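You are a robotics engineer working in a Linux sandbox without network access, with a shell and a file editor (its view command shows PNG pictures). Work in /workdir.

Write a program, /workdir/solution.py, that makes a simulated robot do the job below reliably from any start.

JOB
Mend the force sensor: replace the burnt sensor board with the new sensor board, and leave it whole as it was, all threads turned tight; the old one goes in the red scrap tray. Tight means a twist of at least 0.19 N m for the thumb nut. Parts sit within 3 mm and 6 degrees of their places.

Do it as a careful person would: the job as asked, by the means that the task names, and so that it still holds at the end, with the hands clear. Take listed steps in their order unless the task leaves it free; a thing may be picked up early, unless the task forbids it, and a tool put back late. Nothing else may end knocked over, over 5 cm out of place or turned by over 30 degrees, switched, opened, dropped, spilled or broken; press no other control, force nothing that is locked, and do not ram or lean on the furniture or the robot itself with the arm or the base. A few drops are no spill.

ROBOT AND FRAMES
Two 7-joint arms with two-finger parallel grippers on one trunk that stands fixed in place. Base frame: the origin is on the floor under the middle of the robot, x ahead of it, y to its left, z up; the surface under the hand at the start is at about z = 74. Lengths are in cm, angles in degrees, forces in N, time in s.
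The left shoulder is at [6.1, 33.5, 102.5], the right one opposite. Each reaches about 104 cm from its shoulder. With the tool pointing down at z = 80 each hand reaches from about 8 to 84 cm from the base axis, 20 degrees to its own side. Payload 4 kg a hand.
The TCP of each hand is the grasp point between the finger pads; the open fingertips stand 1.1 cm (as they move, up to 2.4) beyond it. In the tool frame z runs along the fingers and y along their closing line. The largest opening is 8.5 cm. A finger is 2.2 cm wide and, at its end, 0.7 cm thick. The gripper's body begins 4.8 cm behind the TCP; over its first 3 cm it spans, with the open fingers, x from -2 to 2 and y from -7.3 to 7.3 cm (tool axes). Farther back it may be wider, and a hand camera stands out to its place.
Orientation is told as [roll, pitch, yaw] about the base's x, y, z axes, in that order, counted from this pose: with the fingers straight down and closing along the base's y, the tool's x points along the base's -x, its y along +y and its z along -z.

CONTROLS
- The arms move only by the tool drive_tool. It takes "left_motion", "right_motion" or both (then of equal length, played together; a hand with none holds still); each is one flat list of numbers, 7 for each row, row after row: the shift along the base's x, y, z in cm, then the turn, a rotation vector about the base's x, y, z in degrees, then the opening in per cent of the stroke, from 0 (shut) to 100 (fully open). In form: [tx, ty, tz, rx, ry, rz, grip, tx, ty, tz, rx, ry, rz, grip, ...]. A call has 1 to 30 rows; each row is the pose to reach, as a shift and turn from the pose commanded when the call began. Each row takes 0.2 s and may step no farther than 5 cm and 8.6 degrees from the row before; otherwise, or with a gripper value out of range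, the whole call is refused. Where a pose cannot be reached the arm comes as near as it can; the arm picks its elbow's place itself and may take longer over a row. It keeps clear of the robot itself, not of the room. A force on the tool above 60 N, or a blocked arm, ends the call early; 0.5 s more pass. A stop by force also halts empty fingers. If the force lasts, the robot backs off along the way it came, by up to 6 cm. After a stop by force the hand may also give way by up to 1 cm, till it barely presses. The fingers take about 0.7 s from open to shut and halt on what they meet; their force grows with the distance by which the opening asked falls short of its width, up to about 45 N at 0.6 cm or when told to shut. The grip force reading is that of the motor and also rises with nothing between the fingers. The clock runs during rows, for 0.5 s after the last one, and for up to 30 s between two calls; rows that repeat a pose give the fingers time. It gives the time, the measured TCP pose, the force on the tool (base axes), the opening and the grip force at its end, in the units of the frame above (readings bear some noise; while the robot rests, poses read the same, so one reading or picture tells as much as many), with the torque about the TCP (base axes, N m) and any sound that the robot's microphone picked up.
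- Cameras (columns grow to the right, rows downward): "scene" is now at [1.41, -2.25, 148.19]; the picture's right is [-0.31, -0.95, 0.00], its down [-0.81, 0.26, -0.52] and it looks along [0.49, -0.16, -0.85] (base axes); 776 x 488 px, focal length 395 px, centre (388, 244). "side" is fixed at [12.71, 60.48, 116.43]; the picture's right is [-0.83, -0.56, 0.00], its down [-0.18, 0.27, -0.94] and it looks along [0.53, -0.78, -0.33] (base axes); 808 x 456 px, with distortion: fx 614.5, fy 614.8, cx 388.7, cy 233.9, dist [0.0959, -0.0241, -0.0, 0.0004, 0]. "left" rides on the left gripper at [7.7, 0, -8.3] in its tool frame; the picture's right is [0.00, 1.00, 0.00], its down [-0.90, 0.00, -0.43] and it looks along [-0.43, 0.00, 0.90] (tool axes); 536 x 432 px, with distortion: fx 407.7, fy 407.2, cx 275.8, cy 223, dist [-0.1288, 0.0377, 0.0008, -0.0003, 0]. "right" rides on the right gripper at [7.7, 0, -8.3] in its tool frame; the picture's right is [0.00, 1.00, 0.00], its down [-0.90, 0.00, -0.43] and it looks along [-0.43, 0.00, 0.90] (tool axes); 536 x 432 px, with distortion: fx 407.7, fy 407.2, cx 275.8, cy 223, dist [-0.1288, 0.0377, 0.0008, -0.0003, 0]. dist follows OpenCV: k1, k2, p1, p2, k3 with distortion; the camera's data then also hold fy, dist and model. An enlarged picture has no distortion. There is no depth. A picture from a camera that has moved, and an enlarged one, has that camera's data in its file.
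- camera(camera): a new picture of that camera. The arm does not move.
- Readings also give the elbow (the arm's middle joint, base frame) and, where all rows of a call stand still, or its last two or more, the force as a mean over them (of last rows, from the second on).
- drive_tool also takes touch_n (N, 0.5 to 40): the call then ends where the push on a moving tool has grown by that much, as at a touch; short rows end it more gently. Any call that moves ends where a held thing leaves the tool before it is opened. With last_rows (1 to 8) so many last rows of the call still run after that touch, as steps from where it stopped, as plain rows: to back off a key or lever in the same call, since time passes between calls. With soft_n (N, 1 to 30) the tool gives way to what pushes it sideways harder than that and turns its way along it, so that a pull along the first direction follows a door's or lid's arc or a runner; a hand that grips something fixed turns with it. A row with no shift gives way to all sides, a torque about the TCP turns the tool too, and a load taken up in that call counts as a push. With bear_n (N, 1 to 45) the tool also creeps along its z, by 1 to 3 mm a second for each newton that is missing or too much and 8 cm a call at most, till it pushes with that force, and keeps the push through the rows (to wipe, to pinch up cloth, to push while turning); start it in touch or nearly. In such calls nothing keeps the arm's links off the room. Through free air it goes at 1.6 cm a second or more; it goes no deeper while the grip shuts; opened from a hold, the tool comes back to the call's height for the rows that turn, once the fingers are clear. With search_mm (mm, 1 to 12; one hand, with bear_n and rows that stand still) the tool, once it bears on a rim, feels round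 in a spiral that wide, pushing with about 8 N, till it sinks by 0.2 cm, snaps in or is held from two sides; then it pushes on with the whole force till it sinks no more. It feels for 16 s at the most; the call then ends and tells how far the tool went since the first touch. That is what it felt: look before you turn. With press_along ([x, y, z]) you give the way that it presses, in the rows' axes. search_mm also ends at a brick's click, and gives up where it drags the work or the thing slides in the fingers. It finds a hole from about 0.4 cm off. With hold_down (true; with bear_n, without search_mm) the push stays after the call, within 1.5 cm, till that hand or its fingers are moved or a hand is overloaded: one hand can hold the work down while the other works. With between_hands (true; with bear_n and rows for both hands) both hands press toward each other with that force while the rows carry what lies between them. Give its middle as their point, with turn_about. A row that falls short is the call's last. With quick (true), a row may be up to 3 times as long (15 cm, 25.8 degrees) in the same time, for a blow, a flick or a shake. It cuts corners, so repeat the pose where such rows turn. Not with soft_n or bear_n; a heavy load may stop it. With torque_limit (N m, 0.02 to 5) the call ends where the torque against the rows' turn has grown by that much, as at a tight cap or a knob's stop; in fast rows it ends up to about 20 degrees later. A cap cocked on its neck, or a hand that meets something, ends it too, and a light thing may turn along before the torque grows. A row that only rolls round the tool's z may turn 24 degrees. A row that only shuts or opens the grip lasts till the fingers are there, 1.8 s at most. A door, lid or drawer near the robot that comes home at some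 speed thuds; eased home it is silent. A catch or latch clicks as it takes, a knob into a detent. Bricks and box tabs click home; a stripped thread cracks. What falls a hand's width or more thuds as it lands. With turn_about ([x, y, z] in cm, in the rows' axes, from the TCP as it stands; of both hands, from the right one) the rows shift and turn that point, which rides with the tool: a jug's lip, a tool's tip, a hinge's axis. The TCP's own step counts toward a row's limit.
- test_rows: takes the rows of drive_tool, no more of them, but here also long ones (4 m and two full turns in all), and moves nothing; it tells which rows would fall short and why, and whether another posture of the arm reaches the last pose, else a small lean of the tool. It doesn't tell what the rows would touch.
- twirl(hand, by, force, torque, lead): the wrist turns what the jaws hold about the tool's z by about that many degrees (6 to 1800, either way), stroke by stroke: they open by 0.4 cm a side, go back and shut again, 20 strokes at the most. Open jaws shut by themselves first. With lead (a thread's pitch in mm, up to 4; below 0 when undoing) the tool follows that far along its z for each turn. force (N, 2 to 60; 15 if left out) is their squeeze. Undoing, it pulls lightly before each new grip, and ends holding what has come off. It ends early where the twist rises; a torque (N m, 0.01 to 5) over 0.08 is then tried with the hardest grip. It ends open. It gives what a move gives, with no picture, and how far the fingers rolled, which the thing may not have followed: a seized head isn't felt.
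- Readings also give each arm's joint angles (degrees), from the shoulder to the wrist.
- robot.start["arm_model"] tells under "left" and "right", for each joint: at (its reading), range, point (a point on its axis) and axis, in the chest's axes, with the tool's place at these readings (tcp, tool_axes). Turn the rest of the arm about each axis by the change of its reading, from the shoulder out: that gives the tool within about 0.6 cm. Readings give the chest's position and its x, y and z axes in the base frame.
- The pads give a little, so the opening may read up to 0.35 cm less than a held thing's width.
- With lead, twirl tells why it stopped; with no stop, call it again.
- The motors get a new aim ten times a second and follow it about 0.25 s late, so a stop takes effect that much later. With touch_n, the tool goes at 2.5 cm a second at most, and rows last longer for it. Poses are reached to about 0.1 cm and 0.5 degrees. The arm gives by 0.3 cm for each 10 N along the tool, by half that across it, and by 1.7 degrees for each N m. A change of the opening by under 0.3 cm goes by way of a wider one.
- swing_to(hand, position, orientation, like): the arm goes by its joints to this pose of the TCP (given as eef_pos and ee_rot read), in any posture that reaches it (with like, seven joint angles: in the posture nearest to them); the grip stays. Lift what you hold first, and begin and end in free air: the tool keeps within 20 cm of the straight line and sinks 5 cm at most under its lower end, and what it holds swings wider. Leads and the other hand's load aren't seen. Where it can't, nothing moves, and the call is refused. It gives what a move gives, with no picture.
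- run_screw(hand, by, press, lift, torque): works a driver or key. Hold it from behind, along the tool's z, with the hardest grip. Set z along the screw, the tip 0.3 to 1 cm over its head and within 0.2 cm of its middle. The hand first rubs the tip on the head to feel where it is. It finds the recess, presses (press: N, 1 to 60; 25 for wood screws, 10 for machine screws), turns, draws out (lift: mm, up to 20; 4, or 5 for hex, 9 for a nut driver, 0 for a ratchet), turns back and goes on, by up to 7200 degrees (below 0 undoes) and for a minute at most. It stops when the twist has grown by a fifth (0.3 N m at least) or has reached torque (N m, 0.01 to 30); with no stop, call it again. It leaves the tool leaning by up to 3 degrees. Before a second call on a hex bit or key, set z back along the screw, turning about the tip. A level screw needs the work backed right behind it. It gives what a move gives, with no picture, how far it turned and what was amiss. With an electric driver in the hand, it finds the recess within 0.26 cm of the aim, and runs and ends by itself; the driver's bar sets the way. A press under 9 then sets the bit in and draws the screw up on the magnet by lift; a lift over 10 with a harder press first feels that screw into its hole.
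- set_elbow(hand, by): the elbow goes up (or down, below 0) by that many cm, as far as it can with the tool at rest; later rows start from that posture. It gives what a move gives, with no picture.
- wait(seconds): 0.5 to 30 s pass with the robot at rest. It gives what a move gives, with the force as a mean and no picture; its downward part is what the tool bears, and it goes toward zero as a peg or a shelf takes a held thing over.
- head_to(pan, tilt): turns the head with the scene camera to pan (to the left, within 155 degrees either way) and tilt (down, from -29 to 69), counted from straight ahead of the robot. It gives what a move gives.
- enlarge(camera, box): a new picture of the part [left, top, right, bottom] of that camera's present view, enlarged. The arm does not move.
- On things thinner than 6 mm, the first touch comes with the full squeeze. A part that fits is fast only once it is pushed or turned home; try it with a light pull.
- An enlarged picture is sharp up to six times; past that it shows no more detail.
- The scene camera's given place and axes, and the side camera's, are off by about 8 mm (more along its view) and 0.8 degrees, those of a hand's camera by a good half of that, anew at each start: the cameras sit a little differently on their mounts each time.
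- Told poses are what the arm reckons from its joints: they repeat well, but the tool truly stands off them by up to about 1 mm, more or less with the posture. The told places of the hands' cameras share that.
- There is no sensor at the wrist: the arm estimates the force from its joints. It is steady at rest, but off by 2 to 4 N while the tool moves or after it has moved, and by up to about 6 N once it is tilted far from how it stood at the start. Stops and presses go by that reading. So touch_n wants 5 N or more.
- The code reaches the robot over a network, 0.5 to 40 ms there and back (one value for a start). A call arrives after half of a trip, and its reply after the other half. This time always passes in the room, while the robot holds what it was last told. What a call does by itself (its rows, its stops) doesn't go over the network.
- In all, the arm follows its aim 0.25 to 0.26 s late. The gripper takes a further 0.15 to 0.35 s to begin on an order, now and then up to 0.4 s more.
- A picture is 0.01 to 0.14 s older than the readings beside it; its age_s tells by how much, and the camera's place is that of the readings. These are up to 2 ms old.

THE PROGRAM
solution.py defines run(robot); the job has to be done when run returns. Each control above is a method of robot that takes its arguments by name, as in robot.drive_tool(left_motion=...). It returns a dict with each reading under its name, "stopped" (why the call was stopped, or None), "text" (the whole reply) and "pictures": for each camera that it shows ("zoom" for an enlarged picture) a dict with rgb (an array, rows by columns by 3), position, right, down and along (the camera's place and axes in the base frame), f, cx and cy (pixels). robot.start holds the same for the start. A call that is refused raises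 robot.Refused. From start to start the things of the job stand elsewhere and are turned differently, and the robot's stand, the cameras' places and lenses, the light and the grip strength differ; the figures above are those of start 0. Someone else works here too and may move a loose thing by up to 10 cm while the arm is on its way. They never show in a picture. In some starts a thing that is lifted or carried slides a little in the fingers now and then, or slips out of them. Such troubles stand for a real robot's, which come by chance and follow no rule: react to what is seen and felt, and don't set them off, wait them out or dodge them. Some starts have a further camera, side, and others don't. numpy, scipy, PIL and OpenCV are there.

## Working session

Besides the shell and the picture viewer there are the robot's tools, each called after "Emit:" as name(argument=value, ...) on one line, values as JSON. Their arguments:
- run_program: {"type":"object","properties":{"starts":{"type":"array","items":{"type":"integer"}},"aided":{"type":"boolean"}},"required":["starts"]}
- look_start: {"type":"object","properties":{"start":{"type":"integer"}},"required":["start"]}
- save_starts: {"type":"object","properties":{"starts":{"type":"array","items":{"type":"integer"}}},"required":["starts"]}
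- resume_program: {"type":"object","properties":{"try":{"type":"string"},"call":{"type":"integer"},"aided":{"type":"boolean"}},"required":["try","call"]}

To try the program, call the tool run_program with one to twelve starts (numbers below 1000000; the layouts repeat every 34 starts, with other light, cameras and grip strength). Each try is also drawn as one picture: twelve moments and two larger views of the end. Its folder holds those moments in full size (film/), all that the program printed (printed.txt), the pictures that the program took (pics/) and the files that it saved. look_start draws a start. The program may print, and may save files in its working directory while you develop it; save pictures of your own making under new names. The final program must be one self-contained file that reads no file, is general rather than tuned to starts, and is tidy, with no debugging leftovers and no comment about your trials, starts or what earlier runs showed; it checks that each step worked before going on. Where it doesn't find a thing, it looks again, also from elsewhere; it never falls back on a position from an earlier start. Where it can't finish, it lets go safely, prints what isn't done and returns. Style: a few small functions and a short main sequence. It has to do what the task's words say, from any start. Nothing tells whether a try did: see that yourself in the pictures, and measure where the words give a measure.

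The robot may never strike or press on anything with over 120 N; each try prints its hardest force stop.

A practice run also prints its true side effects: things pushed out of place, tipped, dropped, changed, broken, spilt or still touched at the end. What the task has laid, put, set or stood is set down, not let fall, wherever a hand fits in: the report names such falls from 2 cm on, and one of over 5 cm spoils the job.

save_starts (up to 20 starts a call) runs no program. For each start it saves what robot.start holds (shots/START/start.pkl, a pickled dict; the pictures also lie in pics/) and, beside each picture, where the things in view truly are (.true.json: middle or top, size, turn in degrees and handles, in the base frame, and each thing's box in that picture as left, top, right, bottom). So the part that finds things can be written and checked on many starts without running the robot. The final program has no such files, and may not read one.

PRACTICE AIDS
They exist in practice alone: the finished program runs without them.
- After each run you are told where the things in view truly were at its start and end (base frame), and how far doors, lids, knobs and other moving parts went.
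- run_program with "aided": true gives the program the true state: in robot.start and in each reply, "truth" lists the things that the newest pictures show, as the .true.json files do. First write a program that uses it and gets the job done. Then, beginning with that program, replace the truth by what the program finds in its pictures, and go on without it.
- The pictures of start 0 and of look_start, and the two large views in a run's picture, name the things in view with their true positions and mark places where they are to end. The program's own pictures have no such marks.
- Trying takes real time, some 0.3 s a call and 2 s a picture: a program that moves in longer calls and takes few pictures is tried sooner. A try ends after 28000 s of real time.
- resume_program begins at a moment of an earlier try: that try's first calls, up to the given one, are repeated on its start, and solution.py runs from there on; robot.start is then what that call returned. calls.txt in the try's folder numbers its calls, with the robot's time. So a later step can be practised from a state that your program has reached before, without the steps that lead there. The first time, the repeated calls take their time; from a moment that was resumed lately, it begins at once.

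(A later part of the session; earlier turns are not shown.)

```bash
cd /workdir && cat > summ.py <<'E'
import json,glob,pickle,os
for s in range(34):
    T={}
    for f in glob.glob(f'shots/{s}/pics/*.true.json'):
        for t in json.load(open(f))['things']:
            if 'centre' in t: T[(t['name'],tuple(t['centre']))]=t
    d=pickle.load(open(f'shots/{s}/start.pkl','rb'))
    print('==',s,list(d['pictures']),d['left_eef_pos'],d['right_eef_pos'],d['head pan, tilt'],d['chest position'], d['pictures']['left']['rgb'].shape,d['pictures']['left']['f'],d['pictures']['scene']['f'])
    for (n,c),t in sorted(T.items()):
        if n in('spacer frame','measuring cross','dust seal','tool plate','thumb nut','burnt sensor board'):
            print(f" {n[:6]}{c}{t['yaw']:.0f}",end='')
    print()
    for (n,c),t in sorted(T.items()):
        if n not in('spacer frame','measuring cross','dust seal','tool plate','thumb nut','burnt sensor board'):
            print('    ',n,c,t['size'],t['yaw'],t['tilt'])
E
python3 summ.py
```

```text
== 0 ['scene', 'right', 'left', 'side'] [44.66, 10.79, 108.75] [45.44, -29.82, 108.53] [-17.8, 58.7] [-0.01, -0.0, 102.49] (432, 536, 3) 407.7 394.8
 burnt (64.5, -15.0, 77.5)-90 dust s(64.5, -15.0, 80.6)-90 measur(64.5, -15.0, 79.6)-90 spacer(64.5, -15.0, 78.5)-90 thumb (64.5, -18.8, 83.0)-90 thumb (64.5, -11.2, 83.0)-90 tool p(64.5, -15.0, 82.0)-90
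     new sensor board (56.5, -20.3, 74.5) [11.0, 5.8, 1.0] 108.0 0
     sensor housing (64.5, -15.0, 78.5) [14.0, 8.4, 9.0] -90.0 0
     tennis ball (69.4, -50.8, 77.7) [6.6, 6.6, 6.6] -82.0 0
== 1 ['scene', 'right', 'left', 'side'] [52.25, 15.02, 99.96] [54.1, -31.79, 99.28] [-1.2, 47.6] [0.02, 0.01, 102.48] (432, 536, 3) 407.7 361.2
 burnt (69.5, -5.0, 77.5)-90 dust s(69.5, -5.0, 80.6)-90 measur(69.5, -5.0, 79.6)-90 spacer(69.5, -5.0, 78.5)-90 thumb (69.5, -8.8, 83.0)-90 thumb (69.5, -1.2, 83.0)-90 tool p(69.5, -5.0, 82.0)-90
     new sensor board (62.2, -21.7, 74.5) [11.0, 5.8, 1.0] 172.0 0
     red scrap tray (81.0, 25.0, 75.5) [17.0, 11.5, 3.0] -90.0 0
     sensor housing (69.5, -5.0, 78.5) [14.0, 8.4, 9.0] -90.0 0
     tennis ball (76.7, -38.5, 77.7) [6.6, 6.6, 6.6] -116.0 0
     white dish (76.7, -38.5, 75.2) [10.0, 10.0, 2.4] -116.0 0
== 2 ['scene', 'right', 'left', 'side'] [44.16, 12.79, 105.0] [47.68, -26.04, 108.46] [-4.2, 49.0] [0.01, 0.01, 102.47] (432, 536, 3) 407.7 332.0
 burnt (69.5, -5.0, 77.5)-90 dust s(69.5, -5.0, 80.6)-90 measur(69.5, -5.0, 79.6)-90 spacer(69.5, -5.0, 78.5)-90 thumb (69.5, -8.8, 83.0)-90 thumb (69.5, -1.2, 83.0)-90 tool p(69.5, -5.0, 82.0)-90
     new sensor board (63.2, -17.9, 74.5) [11.0, 5.8, 1.0] 53.0 0
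     sensor housing (69.5, -5.0, 78.5) [14.0, 8.4, 9.0] -90.0 0
== 3 ['scene', 'right', 'left', 'side'] [46.61, 27.96, 101.5] [52.93, -12.16, 99.49] [-0.8, 46.3] [0.0, -0.0, 102.47] (432, 536, 3) 407.7 373.9
 burnt (54.5, 5.0, 77.5)-90 dust s(54.5, 5.0, 80.6)-90 measur(54.5, 5.0, 79.6)-90 spacer(54.5, 5.0, 78.5)-90 thumb (54.5, 1.2, 83.0)-90 thumb (54.5, 8.8, 83.0)-90 tool p(54.5, 5.0, 82.0)-90
     leaflet (87.7, -5.2, 87.3) [42.0, 19.3, 26.5] -91.0 0
     new sensor board (51.2, -23.6, 74.5) [11.0, 5.8, 1.0] -80.0 0
     red scrap tray (66.0, 35.0, 75.5) [17.0, 11.5, 3.0] -90.0 0
     sensor housing (54.5, 5.0, 78.5) [14.0, 8.4, 9.0] -90.0 0
     tennis ball (63.6, -26.7, 77.7) [6.6, 6.6, 6.6] -58.0 0
     white dish (63.6, -26.7, 75.2) [10.0, 10.0, 2.4] -58.0 0
== 4 ['scene', 'right', 'left', 'side'] [52.43, 14.3, 99.56] [48.52, -24.58, 102.78] [-6.6, 52.0] [-0.0, -0.01, 102.48] (432, 536, 3) 407.7 326.3
 burnt (59.5, -10.0, 77.5)-90 dust s(59.5, -10.0, 80.6)-90 measur(59.5, -10.0, 79.6)-90 spacer(59.5, -10.0, 78.5)-90 thumb (59.5, -13.8, 83.0)-90 thumb (59.5, -6.2, 83.0)-90 tool p(59.5, -10.0, 82.0)-90
     leaflet (82.5, -14.2, 87.3) [42.0, 19.3, 26.5] -88.0 0
     new sensor board (54.0, -32.3, 74.5) [11.0, 5.8, 1.0] 100.0 0
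     red scrap tray (71.0, 20.0, 75.5) [17.0, 11.5, 3.0] -90.0 0
     sensor housing (59.5, -10.0, 78.5) [14.0, 8.4, 9.0] -90.0 0
     tennis ball (62.6, -49.3, 77.7) [6.6, 6.6, 6.6] -66.0 0
     white dish (62.6, -49.3, 75.2) [10.0, 10.0, 2.4] -66.0 0
== 5 ['scene', 'right', 'left', 'side'] [51.08, 18.69, 104.99] [40.31, -22.15, 108.86] [3.9, 48.9] [0.01, 0.01, 102.48] (432, 536, 3) 407.7 318.8
 burnt (69.5, -5.0, 77.5)-90 dust s(69.5, -5.0, 80.6)-90 measur(69.5, -5.0, 79.6)-90 spacer(69.5, -5.0, 78.5)-90 thumb (69.5, -8.8, 83.0)-90 thumb (69.5, -1.2, 83.0)-90 tool p(69.5, -5.0, 82.0)-90
     new sensor board (64.9, -30.2, 74.5) [11.0, 5.8, 1.0] 84.0 0
     red scrap tray (81.0, 25.0, 75.5) [17.0, 11.5, 3.0] -90.0 0
     sensor housing (69.5, -5.0, 78.5) [14.0, 8.4, 9.0] -90.0 0
== 6 ['scene', 'right', 'left', 'side'] [43.03, 16.24, 109.72] [49.04, -23.4, 100.98] [-0.4, 45.8] [0.01, 0.0, 102.47] (432, 536, 3) 407.7 387.4
 burnt (64.5, -5.0, 77.5)-90 dust s(64.5, -5.0, 80.6)-90 measur(64.5, -5.0, 79.6)-90 spacer(64.5, -5.0, 78.5)-90 thumb (64.5, -8.8, 83.0)-90 thumb (64.5, -1.2, 83.0)-90 tool p(64.5, -5.0, 82.0)-90
     new sensor board (62.2, -17.7, 74.5) [11.0, 5.8, 1.0] 179.0 0
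     sensor housing (64.5, -5.0, 78.5) [14.0, 8.4, 9.0] -90.0 0
     tennis ball (68.3, -35.2, 77.7) [6.6, 6.6, 6.6] -78.0 0
     white dish (68.3, -35.2, 75.2) [10.0, 10.0, 2.4] -78.0 0
== 7 ['scene', 'right', 'left', 'side'] [43.31, 15.38, 108.79] [45.13, -30.26, 104.28] [-16.4, 47.1] [0.01, -0.01, 102.49] (432, 536, 3) 407.7 312.7
 burnt (54.5, -10.0, 77.5)-90 dust s(54.5, -10.0, 80.6)-90 measur(54.5, -10.0, 79.6)-90 spacer(54.5, -10.0, 78.5)-90 thumb (54.5, -13.8, 83.0)-90 thumb (54.5, -6.2, 83.0)-90 tool p(54.5, -10.0, 82.0)-90
     leaflet (76.3, -14.2, 87.3) [42.0, 19.3, 26.5] -83.0 0
     new sensor board (46.1, -21.8, 74.5) [11.0, 5.8, 1.0] -100.0 0
     red scrap tray (66.0, 20.0, 75.5) [17.0, 11.5, 3.0] -90.0 0
     sensor housing (54.5, -10.0, 78.5) [14.0, 8.4, 9.0] -90.0 0
     tennis ball (56.5, -46.2, 77.7) [6.6, 6.6, 6.6] -107.0 0
     white dish (56.5, -46.2, 75.2) [10.0, 10.0, 2.4] -107.0 0
== 8 ['scene', 'right', 'left', 'side'] [50.44, 20.27, 103.76] [52.09, -15.53, 99.55] [13.9, 47.6] [0.0, -0.01, 102.48] (432, 536, 3) 407.7 351.5
 burnt (64.5, 0.0, 77.5)-90 dust s(64.5, 0.0, 80.6)-90 measur(64.5, 0.0, 79.6)-90 spacer(64.5, 0.0, 78.5)-90 thumb (64.5, -3.8, 83.0)-90 thumb (64.5, 3.8, 83.0)-90 tool p(64.5, 0.0, 82.0)-90
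     new sensor board (72.8, -18.8, 74.5) [11.0, 5.8, 1.0] -71.0 0
     red scrap tray (76.0, 30.0, 75.5) [17.0, 11.5, 3.0] -90.0 0
     sensor housing (64.5, 0.0, 78.5) [14.0, 8.4, 9.0] -90.0 0
     tennis ball (67.4, -40.4, 77.7) [6.6, 6.6, 6.6] -79.0 0
     white dish (67.4, -40.4, 75.2) [10.0, 10.0, 2.4] -79.0 0
== 9 ['scene', 'right', 'left', 'side'] [52.59, 13.57, 101.78] [48.12, -25.22, 100.48] [-3.3, 52.2] [0.01, 0.01, 102.49] (432, 536, 3) 407.7 336.2
 burnt (59.5, -10.0, 77.5)-90 dust s(59.5, -10.0, 80.6)-90 measur(59.5, -10.0, 79.6)-90 spacer(59.5, -10.0, 78.5)-90 thumb (59.5, -13.8, 83.0)-90 thumb (59.5, -6.2, 83.0)-90 tool p(59.5, -10.0, 82.0)-90
     new sensor board (54.5, -21.6, 74.5) [11.0, 5.8, 1.0] -43.0 0
     red scrap tray (71.0, 20.0, 75.5) [17.0, 11.5, 3.0] -90.0 0
     sensor housing (59.5, -10.0, 78.5) [14.0, 8.4, 9.0] -90.0 0
     tennis ball (62.1, -47.1, 77.7) [6.6, 6.6, 6.6] -81.0 0
     white dish (62.1, -47.1, 75.2) [10.0, 10.0, 2.4] -81.0 0
== 10 ['scene', 'right', 'left', 'side'] [44.25, 12.5, 107.3] [50.73, -19.49, 105.39] [19.7, 56.9] [-0.01, 0.01, 102.49] (432, 536, 3) 407.7 346.7
 burnt (69.5, -5.0, 77.5)-90 dust s(69.5, -5.0, 80.6)-90 measur(69.5, -5.0, 79.6)-90 spacer(69.5, -5.0, 78.5)-90 thumb (69.5, -8.8, 83.0)-90 thumb (69.5, -1.2, 83.0)-90 tool p(69.5, -5.0, 82.0)-90
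     new sensor board (60.6, -12.7, 74.5) [11.0, 5.8, 1.0] 132.0 0
     sensor housing (69.5, -5.0, 78.5) [14.0, 8.4, 9.0] -90.0 0
     tennis ball (74.6, -38.2, 77.7) [6.6, 6.6, 6.6] -117.0 0
     white dish (74.6, -38.2, 75.2) [10.0, 10.0, 2.4] -117.0 0
== 11 ['scene', 'right', 'left', 'side'] [41.98, 18.69, 107.54] [43.38, -15.37, 106.04] [7.9, 48.2] [0.01, 0.01, 102.47] (432, 536, 3) 407.7 397.2
 burnt (64.5, 0.0, 77.5)-90 dust s(64.5, 0.0, 80.6)-90 measur(64.5, 0.0, 79.6)-90 spacer(64.5, 0.0, 78.5)-90 thumb (64.5, -3.8, 83.0)-90 thumb (64.5, 3.8, 83.0)-90 tool p(64.5, 0.0, 82.0)-90
     new sensor board (67.0, -15.0, 74.5) [11.0, 5.8, 1.0] -32.0 0
     sensor housing (64.5, 0.0, 78.5) [14.0, 8.4, 9.0] -90.0 0
== 12 ['scene', 'right', 'left', 'side'] [51.94, 16.0, 100.01] [49.59, -22.24, 103.49] [-6.7, 48.2] [0.03, -0.01, 102.49] (432, 536, 3) 407.7 372.2
 burnt (69.5, -5.0, 77.5)-90 dust s(69.5, -5.0, 80.6)-90 measur(69.5, -5.0, 79.6)-90 spacer(69.5, -5.0, 78.5)-90 thumb (69.5, -8.8, 83.0)-90 thumb (69.5, -1.2, 83.0)-90 tool p(69.5, -5.0, 82.0)-90
     new sensor board (61.8, -29.5, 74.5) [11.0, 5.8, 1.0] -3.0 0
     red scrap tray (81.0, 25.0, 75.5) [17.0, 11.5, 3.0] -90.0 0
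     sensor housing (69.5, -5.0, 78.5) [14.0, 8.4, 9.0] -90.0 0
     tennis ball (74.7, -26.1, 77.7) [6.6, 6.6, 6.6] -89.0 0
     white dish (74.7, -26.1, 75.2) [10.0, 10.0, 2.4] -89.0 0
== 13 ['scene', 'right', 'left', 'side'] [44.12, 13.0, 106.84] [47.3, -26.76, 102.19] [4.9, 48.3] [-0.02, -0.0, 102.46] (432, 536, 3) 407.7 365.6
 burnt (69.5, -5.0, 77.5)-90 dust s(69.5, -5.0, 80.6)-90 measur(69.5, -5.0, 79.6)-90 spacer(69.5, -5.0, 78.5)-90 thumb (69.5, -8.8, 83.0)-90 thumb (69.5, -1.2, 83.0)-90 tool p(69.5, -5.0, 82.0)-90
     new sensor board (62.2, -18.6, 74.5) [11.0, 5.8, 1.0] 94.0 0
     sensor housing (69.5, -5.0, 78.5) [14.0, 8.4, 9.0] -90.0 0
     tennis ball (73.1, -39.2, 77.7) [6.6, 6.6, 6.6] -75.0 0
     white dish (73.1, -39.2, 75.2) [10.0, 10.0, 2.4] -75.0 0
== 14 ['scene', 'right', 'left', 'side'] [50.33, 20.54, 102.74] [48.87, -23.76, 103.3] [-1.5, 47.5] [0.02, -0.01, 102.48] (432, 536, 3) 407.7 310.7
 burnt (64.5, -10.0, 77.5)-90 dust s(64.5, -10.0, 80.6)-90 measur(64.5, -10.0, 79.6)-90 spacer(64.5, -10.0, 78.5)-90 thumb (64.5, -13.8, 83.0)-90 thumb (64.5, -6.2, 83.0)-90 tool p(64.5, -10.0, 82.0)-90
     new sensor board (74.6, -8.3, 74.5) [11.0, 5.8, 1.0] -177.0 0
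     red scrap tray (76.0, 20.0, 75.5) [17.0, 11.5, 3.0] -90.0 0
     sensor housing (64.5, -10.0, 78.5) [14.0, 8.4, 9.0] -90.0 0
     tennis ball (76.8, -45.7, 77.7) [6.6, 6.6, 6.6] -105.0 0
== 15 ['scene', 'right', 'left', 'side'] [51.06, 18.59, 104.89] [47.27, -26.75, 108.64] [-1.8, 53.2] [0.0, -0.0, 102.48] (432, 536, 3) 407.7 357.4
 burnt (54.5, -5.0, 77.5)-90 dust s(54.5, -5.0, 80.6)-90 measur(54.5, -5.0, 79.6)-90 spacer(54.5, -5.0, 78.5)-90 thumb (54.5, -8.8, 83.0)-90 thumb (54.5, -1.2, 83.0)-90 tool p(54.5, -5.0, 82.0)-90
     new sensor board (49.8, -25.3, 74.5) [11.0, 5.8, 1.0] 140.0 0
     red scrap tray (66.0, 25.0, 75.5) [17.0, 11.5, 3.0] -90.0 0
     sensor housing (54.5, -5.0, 78.5) [14.0, 8.4, 9.0] -90.0 0
     tennis ball (70.9, -39.7, 77.7) [6.6, 6.6, 6.6] -98.0 0
     white dish (70.9, -39.7, 75.2) [10.0, 10.0, 2.4] -98.0 0
== 16 ['scene', 'right', 'left', 'side'] [41.59, 19.66, 107.27] [43.41, -15.19, 106.66] [4.7, 47.2] [0.01, 0.0, 102.48] (432, 536, 3) 407.7 381.7
 burnt (64.5, 0.0, 77.5)-90 dust s(64.5, 0.0, 80.6)-90 measur(64.5, 0.0, 79.6)-90 spacer(64.5, 0.0, 78.5)-90 thumb (64.5, -3.8, 83.0)-90 thumb (64.5, 3.8, 83.0)-90 tool p(64.5, 0.0, 82.0)-90
     new sensor board (75.0, -12.7, 74.5) [11.0, 5.8, 1.0] 14.0 0
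     sensor housing (64.5, 0.0, 78.5) [14.0, 8.4, 9.0] -90.0 0
     tennis ball (73.4, -25.8, 77.7) [6.6, 6.6, 6.6] -71.0 0
== 17 ['scene', 'right', 'left', 'side'] [53.43, 9.63, 101.6] [47.61, -26.23, 106.95] [3.1, 46.0] [0.0, -0.0, 102.49] (432, 536, 3) 407.7 359.5
 burnt (64.5, -10.0, 77.5)-90 dust s(64.5, -10.0, 80.6)-90 measur(64.5, -10.0, 79.6)-90 spacer(64.5, -10.0, 78.5)-90 thumb (64.5, -13.8, 83.0)-90 thumb (64.5, -6.2, 83.0)-90 tool p(64.5, -10.0, 82.0)-90
     new sensor board (67.0, -29.3, 74.5) [11.0, 5.8, 1.0] -30.0 0
     red scrap tray (76.0, 20.0, 75.5) [17.0, 11.5, 3.0] -90.0 0
     sensor housing (64.5, -10.0, 78.5) [14.0, 8.4, 9.0] -90.0 0
     tennis ball (74.5, -43.8, 77.7) [6.6, 6.6, 6.6] -79.0 0
== 18 ['scene', 'right', 'left', 'side'] [41.27, 20.15, 109.78] [43.36, -15.34, 109.82] [2.1, 52.1] [0.01, 0.01, 102.49] (432, 536, 3) 407.7 319.8
 burnt (54.5, 0.0, 77.5)-90 dust s(54.5, 0.0, 80.6)-90 measur(54.5, 0.0, 79.6)-90 spacer(54.5, 0.0, 78.5)-90 thumb (54.5, -3.8, 83.0)-90 thumb (54.5, 3.8, 83.0)-90 tool p(54.5, 0.0, 82.0)-90
     new sensor board (56.5, -16.5, 74.5) [11.0, 5.8, 1.0] -34.0 0
     red scrap tray (66.0, 30.0, 75.5) [17.0, 11.5, 3.0] -90.0 0
     sensor housing (54.5, 0.0, 78.5) [14.0, 8.4, 9.0] -90.0 0
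== 19 ['scene', 'right', 'left', 'side'] [46.27, 28.48, 108.19] [51.94, -16.12, 101.85] [18.2, 53.9] [-0.01, 0.01, 102.48] (432, 536, 3) 407.7 336.9
 burnt (64.5, 5.0, 77.5)-90 dust s(64.5, 5.0, 80.6)-90 measur(64.5, 5.0, 79.6)-90 spacer(64.5, 5.0, 78.5)-90 thumb (64.5, 1.2, 83.0)-90 thumb (64.5, 8.8, 83.0)-90 tool p(64.5, 5.0, 82.0)-90
     new sensor board (74.5, 6.2, 74.5) [11.0, 5.8, 1.0] -57.0 0
     sensor housing (64.5, 5.0, 78.5) [14.0, 8.4, 9.0] -90.0 0
     tennis ball (77.1, -30.0, 77.7) [6.6, 6.6, 6.6] -124.0 0
     white dish (77.1, -30.0, 75.2) [10.0, 10.0, 2.4] -124.0 0
== 20 ['scene', 'right', 'left', 'side'] [45.04, 9.38, 106.74] [48.88, -23.77, 101.48] [3.5, 46.7] [0.0, -0.01, 102.48] (432, 536, 3) 407.7 380.7
 burnt (69.5, -10.0, 77.5)-90 dust s(69.5, -10.0, 80.6)-90 measur(69.5, -10.0, 79.6)-90 spacer(69.5, -10.0, 78.5)-90 thumb (69.5, -13.8, 83.0)-90 thumb (69.5, -6.2, 83.0)-90 tool p(69.5, -10.0, 82.0)-90
     new sensor board (77.3, -24.2, 74.5) [11.0, 5.8, 1.0] -149.0 0
     sensor housing (69.5, -10.0, 78.5) [14.0, 8.4, 9.0] -90.0 0
     tennis ball (79.6, -44.0, 77.7) [6.6, 6.6, 6.6] -64.0 0
== 21 ['scene', 'right', 'left', 'side'] [42.81, 16.77, 106.53] [49.33, -23.01, 104.21] [6.4, 48.7] [-0.01, -0.02, 102.49] (432, 536, 3) 407.7 300.5
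 burnt (64.5, 0.0, 77.5)-90 dust s(64.5, 0.0, 80.6)-90 measur(64.5, 0.0, 79.6)-90 spacer(64.5, 0.0, 78.5)-90 thumb (64.5, -3.8, 83.0)-90 thumb (64.5, 3.8, 83.0)-90 tool p(64.5, 0.0, 82.0)-90
     new sensor board (60.3, -15.7, 74.5) [11.0, 5.8, 1.0] 47.0 0
     sensor housing (64.5, 0.0, 78.5) [14.0, 8.4, 9.0] -90.0 0
     tennis ball (66.9, -37.9, 77.7) [6.6, 6.6, 6.6] -118.0 0
     white dish (66.9, -37.9, 75.2) [10.0, 10.0, 2.4] -118.0 0
== 22 ['scene', 'right', 'left', 'side'] [52.32, 14.7, 99.42] [47.97, -25.64, 100.89] [-19.8, 50.2] [0.01, 0.01, 102.48] (432, 536, 3) 407.7 299.1
 burnt (64.5, -10.0, 77.5)-90 dust s(64.5, -10.0, 80.6)-90 measur(64.5, -10.0, 79.6)-90 spacer(64.5, -10.0, 78.5)-90 thumb (64.5, -13.8, 83.0)-90 thumb (64.5, -6.2, 83.0)-90 tool p(64.5, -10.0, 82.0)-90
     new sensor board (72.9, -18.3, 74.5) [11.0, 5.8, 1.0] 88.0 0
     red scrap tray (76.0, 20.0, 75.5) [17.0, 11.5, 3.0] -90.0 0
     sensor housing (64.5, -10.0, 78.5) [14.0, 8.4, 9.0] -90.0 0
     tennis ball (65.3, -49.1, 77.7) [6.6, 6.6, 6.6] -72.0 0
     white dish (65.3, -49.1, 75.2) [10.0, 10.0, 2.4] -72.0 0
== 23 ['scene', 'right', 'left', 'side'] [45.11, 8.84, 109.96] [46.83, -40.78, 101.25] [-2.2, 55.5] [-0.01, -0.0, 102.48] (432, 536, 3) 407.7 387.4
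 burnt (54.5, -15.0, 77.5)-90 dust s(54.5, -15.0, 80.6)-90 measur(54.5, -15.0, 79.6)-90 spacer(54.5, -15.0, 78.5)-90 thumb (54.5, -18.8, 83.0)-90 thumb (54.5, -11.2, 83.0)-90 tool p(54.5, -15.0, 82.0)-90
     new sensor board (45.5, -28.6, 74.5) [11.0, 5.8, 1.0] 26.0 0
     red scrap tray (66.0, 15.0, 75.5) [17.0, 11.5, 3.0] -90.0 0
     sensor housing (54.5, -15.0, 78.5) [14.0, 8.4, 9.0] -90.0 0
     tennis ball (55.1, -49.8, 77.7) [6.6, 6.6, 6.6] -96.0 0
     white dish (55.1, -49.8, 75.2) [10.0, 10.0, 2.4] -96.0 0
== 24 ['scene', 'right', 'left', 'side'] [44.51, 11.53, 109.39] [48.59, -24.36, 102.21] [-1.9, 49.0] [-0.02, 0.01, 102.48] (432, 536, 3) 407.7 344.5
 burnt (64.5, -5.0, 77.5)-90 dust s(64.5, -5.0, 80.6)-90 measur(64.5, -5.0, 79.6)-90 spacer(64.5, -5.0, 78.5)-90 thumb (64.5, -8.8, 83.0)-90 thumb (64.5, -1.2, 83.0)-90 tool p(64.5, -5.0, 82.0)-90
     new sensor board (67.5, -22.1, 74.5) [11.0, 5.8, 1.0] 27.0 0
     sensor housing (64.5, -5.0, 78.5) [14.0, 8.4, 9.0] -90.0 0
     tennis ball (73.1, -41.3, 77.7) [6.6, 6.6, 6.6] -97.0 0
     white dish (73.1, -41.3, 75.2) [10.0, 10.0, 2.4] -97.0 0
== 25 ['scene', 'right', 'left', 'side'] [43.73, 14.26, 107.87] [50.26, -20.44, 100.33] [5.6, 48.0] [-0.0, 0.01, 102.49] (432, 536, 3) 407.7 357.6
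 burnt (64.5, -10.0, 77.5)-90 dust s(64.5, -10.0, 80.6)-90 measur(64.5, -10.0, 79.6)-90 spacer(64.5, -10.0, 78.5)-90 thumb (64.5, -13.8, 83.0)-90 thumb (64.5, -6.2, 83.0)-90 tool p(64.5, -10.0, 82.0)-90
     new sensor board (64.2, 1.4, 74.5) [11.0, 5.8, 1.0] 144.0 0
     sensor housing (64.5, -10.0, 78.5) [14.0, 8.4, 9.0] -90.0 0
     tennis ball (82.6, -39.1, 77.7) [6.6, 6.6, 6.6] -107.0 0
== 26 ['scene', 'right', 'left', 'side'] [45.72, 4.75, 99.12] [56.39, -37.7, 101.62] [-7.7, 49.6] [0.02, 0.01, 102.47] (432, 536, 3) 407.7 320.0
 burnt (64.5, -15.0, 77.5)-90 dust s(64.5, -15.0, 80.6)-90 measur(64.5, -15.0, 79.6)-90 spacer(64.5, -15.0, 78.5)-90 thumb (64.5, -18.8, 83.0)-90 thumb (64.5, -11.2, 83.0)-90 tool p(64.5, -15.0, 82.0)-90
     new sensor board (59.4, -32.5, 74.5) [11.0, 5.8, 1.0] -161.0 0
     red scrap tray (76.0, 15.0, 75.5) [17.0, 11.5, 3.0] -90.0 0
     sensor housing (64.5, -15.0, 78.5) [14.0, 8.4, 9.0] -90.0 0
     tennis ball (70.3, -49.4, 77.7) [6.6, 6.6, 6.6] -84.0 0
     white dish (70.3, -49.4, 75.2) [10.0, 10.0, 2.4] -84.0 0
== 27 ['scene', 'right', 'left', 'side'] [50.68, 19.62, 102.98] [49.39, -22.59, 105.8] [5.5, 51.4] [-0.01, 0.0, 102.46] (432, 536, 3) 407.7 329.5
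 burnt (54.5, 0.0, 77.5)-90 dust s(54.5, 0.0, 80.6)-90 measur(54.5, 0.0, 79.6)-90 spacer(54.5, 0.0, 78.5)-90 thumb (54.5, -3.8, 83.0)-90 thumb (54.5, 3.8, 83.0)-90 tool p(54.5, 0.0, 82.0)-90
     new sensor board (61.9, -14.7, 74.5) [11.0, 5.8, 1.0] -62.0 0
     red scrap tray (66.0, 30.0, 75.5) [17.0, 11.5, 3.0] -90.0 0
     sensor housing (54.5, 0.0, 78.5) [14.0, 8.4, 9.0] -90.0 0
     tennis ball (56.7, -36.7, 77.7) [6.6, 6.6, 6.6] -103.0 0
     white dish (56.7, -36.7, 75.2) [10.0, 10.0, 2.4] -103.0 0
== 28 ['scene', 'right', 'left', 'side'] [49.5, 22.39, 105.14] [42.51, -17.52, 106.88] [-0.5, 52.4] [0.01, -0.01, 102.49] (432, 536, 3) 407.7 314.7
 burnt (59.5, -5.0, 77.5)-90 dust s(59.5, -5.0, 80.6)-90 measur(59.5, -5.0, 79.6)-90 spacer(59.5, -5.0, 78.5)-90 thumb (59.5, -8.8, 83.0)-90 thumb (59.5, -1.2, 83.0)-90 tool p(59.5, -5.0, 82.0)-90
     new sensor board (53.5, -21.3, 74.5) [11.0, 5.8, 1.0] -42.0 0
     red scrap tray (71.0, 25.0, 75.5) [17.0, 11.5, 3.0] -90.0 0
     sensor housing (59.5, -5.0, 78.5) [14.0, 8.4, 9.0] -90.0 0
== 29 ['scene', 'right', 'left', 'side'] [43.84, 14.06, 104.56] [46.41, -28.34, 103.4] [1.5, 51.7] [0.01, -0.01, 102.47] (432, 536, 3) 407.7 379.9
 burnt (59.5, -10.0, 77.5)-90 dust s(59.5, -10.0, 80.6)-90 measur(59.5, -10.0, 79.6)-90 spacer(59.5, -10.0, 78.5)-90 thumb (59.5, -13.8, 83.0)-90 thumb (59.5, -6.2, 83.0)-90 tool p(59.5, -10.0, 82.0)-90
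     new sensor board (54.1, -22.4, 74.5) [11.0, 5.8, 1.0] -106.0 0
     red scrap tray (71.0, 20.0, 75.5) [17.0, 11.5, 3.0] -90.0 0
     sensor housing (59.5, -10.0, 78.5) [14.0, 8.4, 9.0] -90.0 0
     tennis ball (66.3, -44.6, 77.7) [6.6, 6.6, 6.6] -54.0 0
     white dish (66.3, -44.6, 75.2) [10.0, 10.0, 2.4] -54.0 0
== 30 ['scene', 'right', 'left', 'side'] [40.45, 21.9, 109.46] [50.57, -19.95, 104.21] [9.2, 48.8] [0.0, -0.0, 102.5] (432, 536, 3) 407.7 354.0
 burnt (59.5, 5.0, 77.5)-90 dust s(59.5, 5.0, 80.6)-90 measur(59.5, 5.0, 79.6)-90 spacer(59.5, 5.0, 78.5)-90 thumb (59.5, 1.2, 83.0)-90 thumb (59.5, 8.8, 83.0)-90 tool p(59.5, 5.0, 82.0)-90
     new sensor board (65.7, -11.0, 74.5) [11.0, 5.8, 1.0] 167.0 0
     sensor housing (59.5, 5.0, 78.5) [14.0, 8.4, 9.0] -90.0 0
     tennis ball (63.2, -23.7, 77.7) [6.6, 6.6, 6.6] -100.0 0
     white dish (63.2, -23.7, 75.2) [10.0, 10.0, 2.4] -100.0 0
== 31 ['scene', 'right', 'left', 'side'] [49.94, 21.34, 101.92] [44.29, -12.19, 110.1] [10.1, 50.3] [0.0, -0.01, 102.48] (432, 536, 3) 407.7 328.7
 burnt (64.5, 5.0, 77.5)-90 dust s(64.5, 5.0, 80.6)-90 measur(64.5, 5.0, 79.6)-90 spacer(64.5, 5.0, 78.5)-90 thumb (64.5, 1.2, 83.0)-90 thumb (64.5, 8.8, 83.0)-90 tool p(64.5, 5.0, 82.0)-90
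     new sensor board (57.3, -12.6, 74.5) [11.0, 5.8, 1.0] -54.0 0
     red scrap tray (76.0, 35.0, 75.5) [17.0, 11.5, 3.0] -90.0 0
     sensor housing (64.5, 5.0, 78.5) [14.0, 8.4, 9.0] -90.0 0
== 32 ['scene', 'right', 'left', 'side'] [52.16, 15.31, 101.46] [40.4, -21.95, 109.43] [-7.7, 51.4] [-0.01, -0.02, 102.46] (432, 536, 3) 407.7 373.5
 burnt (59.5, -10.0, 77.5)-90 dust s(59.5, -10.0, 80.6)-90 measur(59.5, -10.0, 79.6)-90 spacer(59.5, -10.0, 78.5)-90 thumb (59.5, -13.8, 83.0)-90 thumb (59.5, -6.2, 83.0)-90 tool p(59.5, -10.0, 82.0)-90
     leaflet (81.0, -12.2, 87.3) [42.0, 19.3, 26.5] -86.0 0
     new sensor board (59.8, -27.3, 74.5) [11.0, 5.8, 1.0] 173.0 0
     red scrap tray (71.0, 20.0, 75.5) [17.0, 11.5, 3.0] -90.0 0
     sensor housing (59.5, -10.0, 78.5) [14.0, 8.4, 9.0] -90.0 0
== 33 ['scene', 'right', 'left', 'side'] [50.44, 20.25, 105.67] [50.59, -20.06, 104.06] [-6.7, 49.6] [-0.02, -0.01, 102.48] (432, 536, 3) 407.7 315.0
 burnt (64.5, 0.0, 77.5)-90 dust s(64.5, 0.0, 80.6)-90 measur(64.5, 0.0, 79.6)-90 spacer(64.5, 0.0, 78.5)-90 thumb (64.5, -3.8, 83.0)-90 thumb (64.5, 3.8, 83.0)-90 tool p(64.5, 0.0, 82.0)-90
     new sensor board (60.9, -29.7, 74.5) [11.0, 5.8, 1.0] 90.0 0
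     red scrap tray (76.0, 30.0, 75.5) [17.0, 11.5, 3.0] -90.0 0
     sensor housing (64.5, 0.0, 78.5) [14.0, 8.4, 9.0] -90.0 0
     tennis ball (76.5, -21.7, 77.7) [6.6, 6.6, 6.6] -97.0 0
     white dish (76.5, -21.7, 75.2) [10.0, 10.0, 2.4] -97.0 0
```

```bash
cd /workdir && mkdir -p v && cat > mont.py <<'E'
import sys
from PIL import Image
def mont(files,out,cols=3,scale=1.0):
    ims=[Image.open(f).convert('RGB') for f in files]
    w=int(max(i.width for i in ims)*scale);h=int(max(i.height for i in ims)*scale)
    M=Image.new('RGB',(w*cols,h*((len(ims)+cols-1)//cols)))
    for k,i in enumerate(ims):
        M.paste(i.resize((int(i.width*scale),int(i.height*scale)),Image.LANCZOS),(k%cols*w,k//cols*h))
    M.save(out)
if __name__=='__main__':
    mont(sys.argv[4:],sys.argv[1],int(sys.argv[2]),float(sys.argv[3]))
E
python3 mont.py v/a.png 3 0.8 shots/{1,2,3,4,5,6,7,8,9,10,11,12}/pics/000_scene.png
python3 mont.py v/b.png 3 0.8 shots/{1,2,3,4,5,6,7,8,9}/pics/000_side.png
```

```text
(no output)
```

View /workdir/v/a.png

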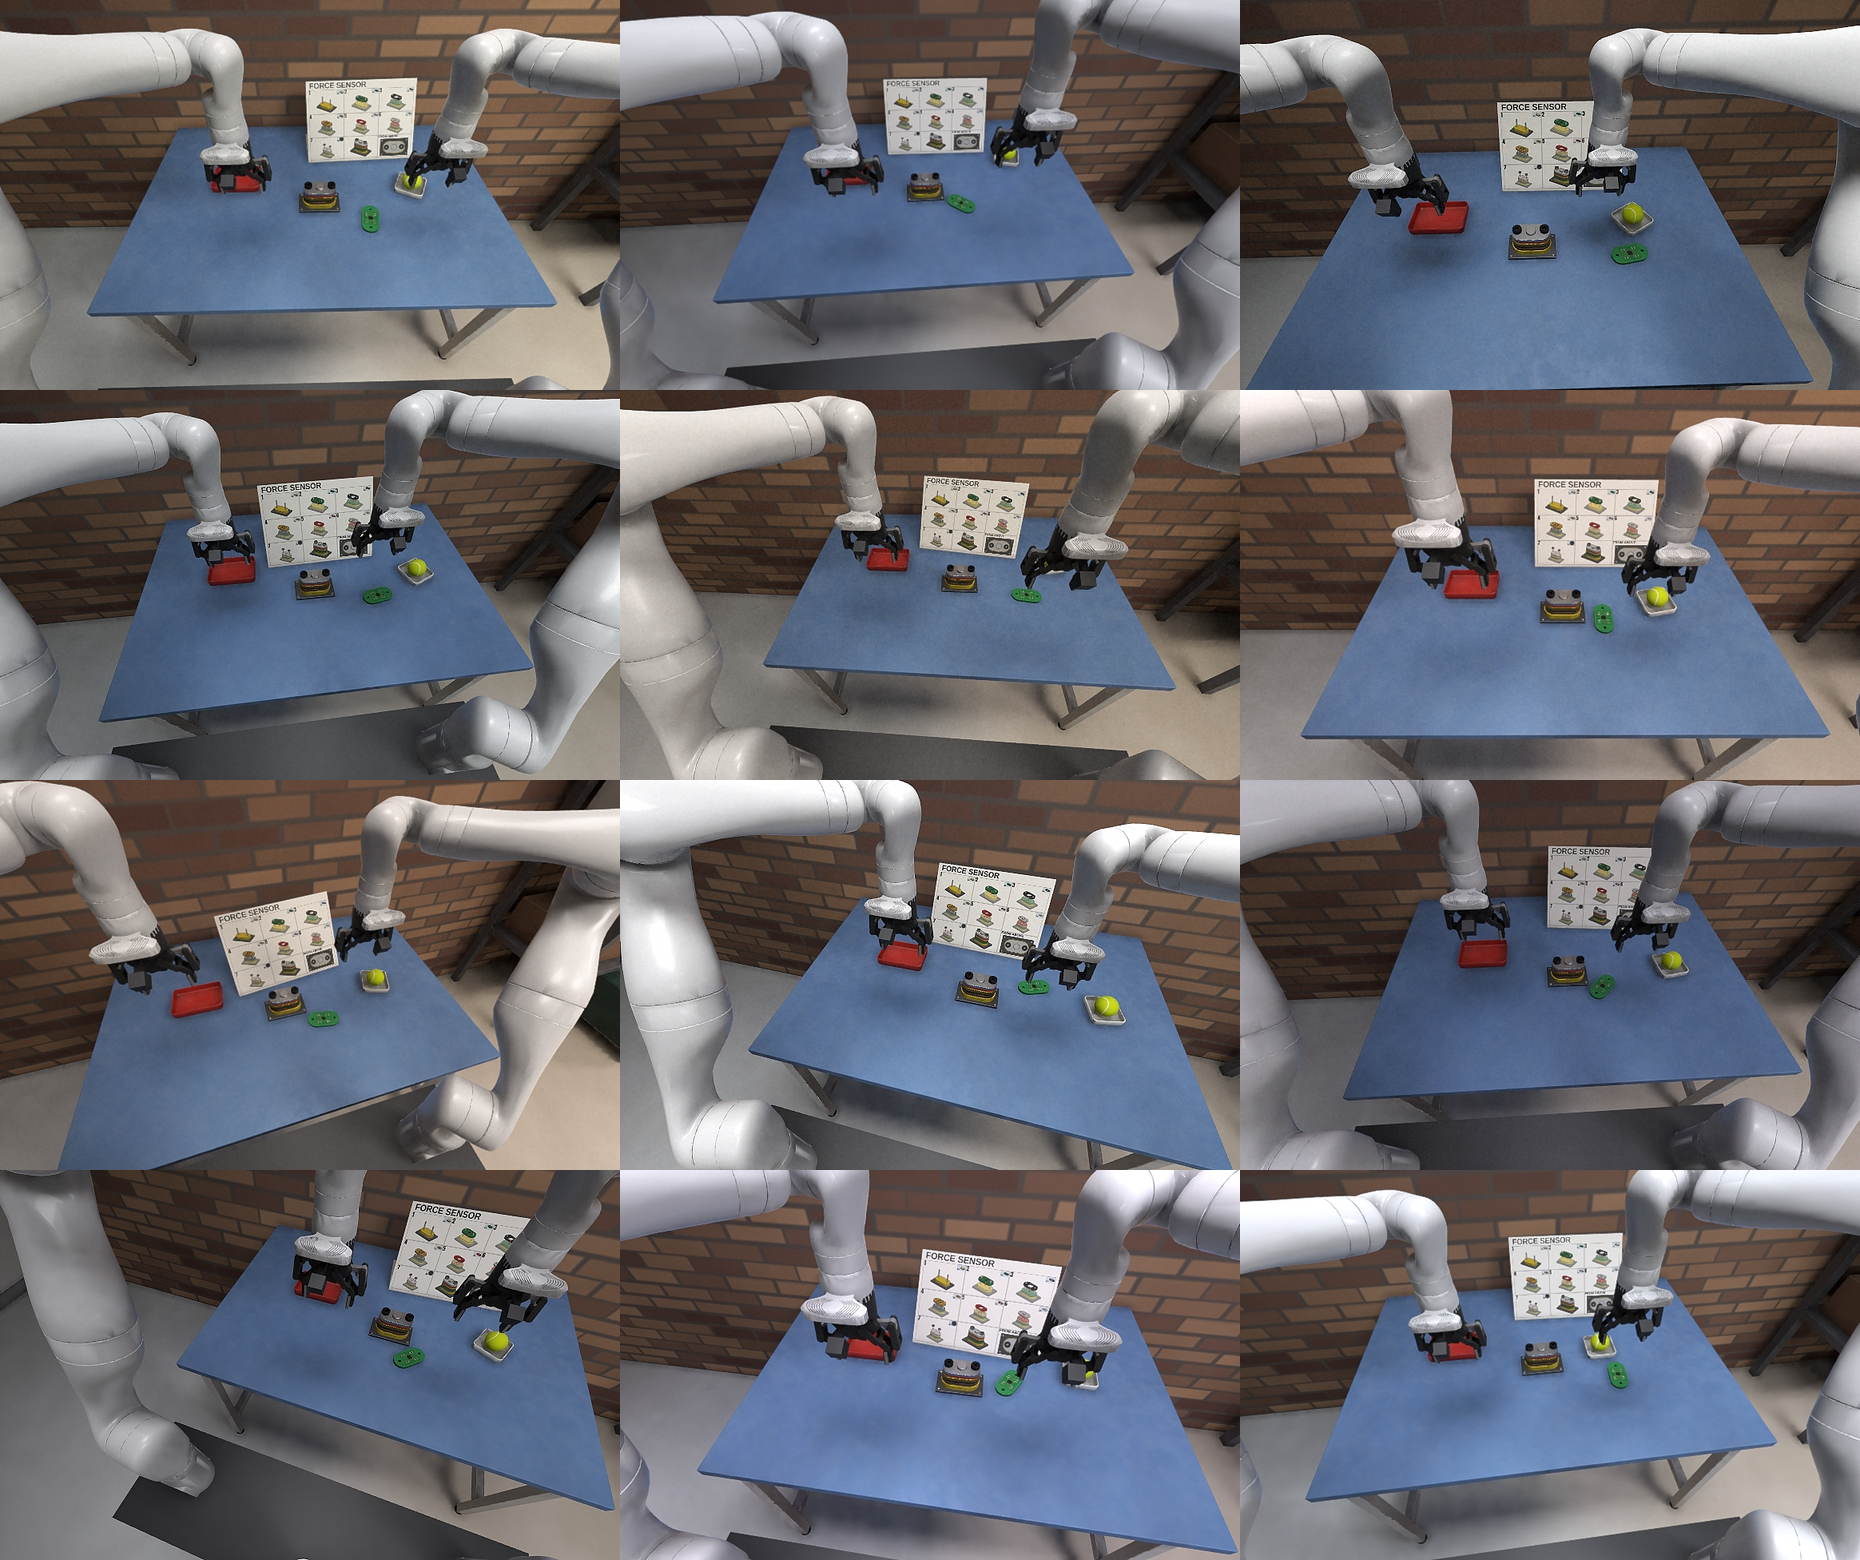

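```bash
cd /workdir && cat > solution.py <<'E'
import numpy as np
from scipy.spatial.transform import Rotation as R
def proj(p,X):
    d=np.array(X,float)-p['position']
    z=d@p['along']
    return p['cx']+p['f']*(d@p['right'])/z, p['cy']+p['f']*(d@p['down'])/z
def box(p,X,w):
    u,v=proj(p,X); H,W=p['rgb'].shape[:2]; h=w*H/W
    return [int(u-w/2),int(v-h/2),int(u+w/2),int(v+h/2)]
def run(robot):
    s=robot.start
    print(s['truth'])
    P=s['pictures']
    r=robot.enlarge(camera='side',box=box(P['side'],[64.5,-15,79],150))
    print(r['text'], {k:(v if k!='rgb' else v.shape) for k,v in r['pictures']['zoom'].items()})
    r=robot.head_to(pan=-12,tilt=40)
    print(r['text'],list(r['pictures']))
    p=r['pictures']['scene']
    r=robot.enlarge(camera='scene',box=box(p,[88,-22,87],220))
    rows=[]
    for k in range(1,9):
        rows+=[k/8*11.5,k/8*14.8,-k/8*14,0,0,0,100]
    rowsl=[]
    for k in range(1,9):
        rowsl+=[-k/8*5,k/8*25,0,0,0,0,100]
    r=robot.drive_tool(right_motion=rows,left_motion=rowsl)
    print(r['text'],list(r['pictures']),list(r))
    r=robot.camera(camera='right')
    p=r['pictures']['right']
    r=robot.enlarge(camera='right',box=box(p,[64.5,-15,80],260))
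    print(r['text'], {k:(v if k!='rgb' else v.shape) for k,v in r['pictures']['zoom'].items()})
E
```

```text
(no output)
```

Emit:
run_program(starts=[0], aided=true)

```text
start 0: the program crashed; ended at 1 s after 2 calls; force stops 0; side effects: none; picture: runs/003_start0/film.png
truly, at the start (base frame, cm): new sensor board middle [56.5, -20.3, 74.5], turned 108.0 degrees; spacer frame middle [64.5, -15.0, 78.5], turned -90.0 degrees; measuring cross middle [64.5, -15.0, 79.6], turned -90.0 degrees; dust seal middle [64.5, -15.0, 80.6], turned -90.0 degrees; tool plate middle [64.5, -15.0, 82.0], turned -90.0 degrees; thumb nut middle [64.5, -11.2, 83.0], turned -90.0 degrees; thumb nut middle [64.5, -18.8, 83.0], turned -90.0 degrees; burnt sensor board middle [64.5, -15.0, 77.5], turned -90.0 degrees; red scrap tray top [76.0, 15.0, 74.4], turned -90.0 degrees; sensor housing middle [64.5, -15.0, 78.5], turned -90.0 degrees; tennis ball middle [69.4, -50.8, 77.7], turned -82.0 degrees
truly, at the end (base frame, cm): new sensor board middle [56.5, -20.3, 74.5], turned 108.0 degrees; spacer frame middle [64.5, -15.0, 78.5], turned -90.0 degrees; measuring cross middle [64.5, -15.0, 79.6], turned -90.0 degrees; dust seal middle [64.5, -15.0, 80.6], turned -90.0 degrees; tool plate middle [64.5, -15.0, 82.0], turned -90.0 degrees; thumb nut middle [64.5, -11.2, 83.0], turned -90.0 degrees; thumb nut middle [64.5, -18.8, 83.0], turned -90.0 degrees; burnt sensor board middle [64.5, -15.0, 77.5], turned -90.0 degrees; red scrap tray top [76.0, 15.0, 74.4], turned -90.0 degrees; sensor housing middle [64.5, -15.0, 78.5], turned -90.0 degrees; tennis ball middle [69.4, -50.8, 77.7], turned -82.0 degrees
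4.5, -15.0, 79.6], 'size': [11.0, 5.8, 1.2], 'yaw': -90.0, 'tilt': 0, 'foot_top_z': [79.0, 80.2]}, {'name': 'dust seal', 'centre': [64.5, -15.0, 80.6], 'size': [10.4, 5.2, 0.9], 'yaw': -90.0, 'tilt': 0, 'foot_top_z': [80.2, 81.1]}, {'name': 'tool plate', 'centre': [64.5, -15.0, 82.0], 'size': [10.8, 5.6, 1.8], 'yaw': -90.0, 'tilt': 0, 'foot_top_z': [81.1, 82.9]}, {'name': 'thumb nut', 'centre': [64.5, -11.2, 83.0], 'size': [2.6, 2.6, 1.8], 'yaw': -90.0, 'tilt': 0, 'foot_top_z': [82.1, 83.9]}, {'name': 'thumb nut', 'centre': [64.5, -18.8, 83.0], 'size': [2.6, 2.6, 1.8], 'yaw': -90.0, 'tilt': 0, 'foot_top_z': [82.1, 83.9]}, {'name': 'burnt sensor board', 'centre': [64.5, -15.0, 77.5], 'size': [11.0, 5.8, 1.0], 'yaw': -90.0, 'tilt': 0, 'foot_top_z': [77.0, 78.0]}, {'name': 'red scrap tray', 'top': [76.0, 15.0, 74.4], 'size': [15.8, 10.3], 'yaw': -90.0}, {'name': 'sensor housing', 'centre': [64.5, -15.0, 78.5], 'size': [14.0, 8.4, 9.0], 'yaw': -90.0, 'tilt': 0, 'foot_top_z': [74.0, 83.0]}, {'name': 'tennis ball', 'centre': [69.4, -50.8, 77.7], 'size': [6.6, 6.6, 6.6], 'yaw': -82.0, 'tilt': 0, 'foot_top_z': [74.4, 81.0]}]
5.40 times; it has an f, cx and cy of its own {'position': array([ 12.71,  60.48, 116.43]), 'right': array([-0.827 , -0.5623,  0.    ]), 'down': array([-0.184 ,  0.2706, -0.9449]), 'along': array([ 0.5313, -0.7814, -0.3272]), 'f': 3316.3, 'cx': 418.5, 'cy': 49.4, 'age_s': 0.088, 'rgb': (455, 808, 3)}
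time_s: 1.3
left_eef_pos: [44.66, 10.79, 108.75]
left_ee_rot: [0.0, 0.1, 0.0]
left_force: [-0.1, 0.2, 0.1]
left_ft_torque: [0.11, -0.05, 0.02]
left_width: 8.53
left_finger_force: 0.0
left_joint angles: [14.7, 20.0, -22.3, 76.0, 7.4, 85.5, 143.6]
left_elbow: [19.8, 30.0, 142.08]
right_eef_pos: [45.45, -29.81, 108.53]
right_ee_rot: [0.0, -0.1, 0.0]
right_force: [-0.9, -0.1, 0.2]
right_ft_torque: [-0.01, -0.06, 0.01]
right_width: 8.53
right_finger_force: 0.1
right_joint angles: [-44.8, 31.2, -82.3, 84.7, 30.9, 90.5, 144.1]
right_elbow: [20.29, -48.69, 138.8]
chest position: [-0.01, -0.0, 102.49]
chest axes: [[1.0, 0.0, 0.0], [0.0, 1.0, 0.0], [0.0, 0.0, 1.0]]
head pan, tilt: [-12.0, 40.0] []
Traceback (most recent call last):
  File "solution.py", line 18, in run
    p=r['pictures']['scene']
      ~~~~~~~~~~~~~^^^^^^^^^
KeyError: 'scene'
```

```bash
cd /workdir && sed -i "s/    p=r\['pictures'\]\['scene'\]/    p=robot.camera(camera='scene')['pictures']['scene']/; /print(s\['truth'\])/d" solution.py; ls -R runs/003_start0 | head -40
```

```text
runs/003_start0:
calls.txt
film
film.png
pics
printed.txt
solution.py

runs/003_start0/film:
00_0s.png
01_0s.png
02_0s.png
03_0s.png
04_0s.png
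05_0s.png
06_1s.png
07_1s.png
08_1s.png
09_1s.png
10_1s.png
11_1s.png

runs/003_start0/pics:
000_left.json
000_left.png
000_right.json
000_right.png
000_scene.json
000_scene.png
000_side.json
000_side.png
001_zoom.json
001_zoom.png
```

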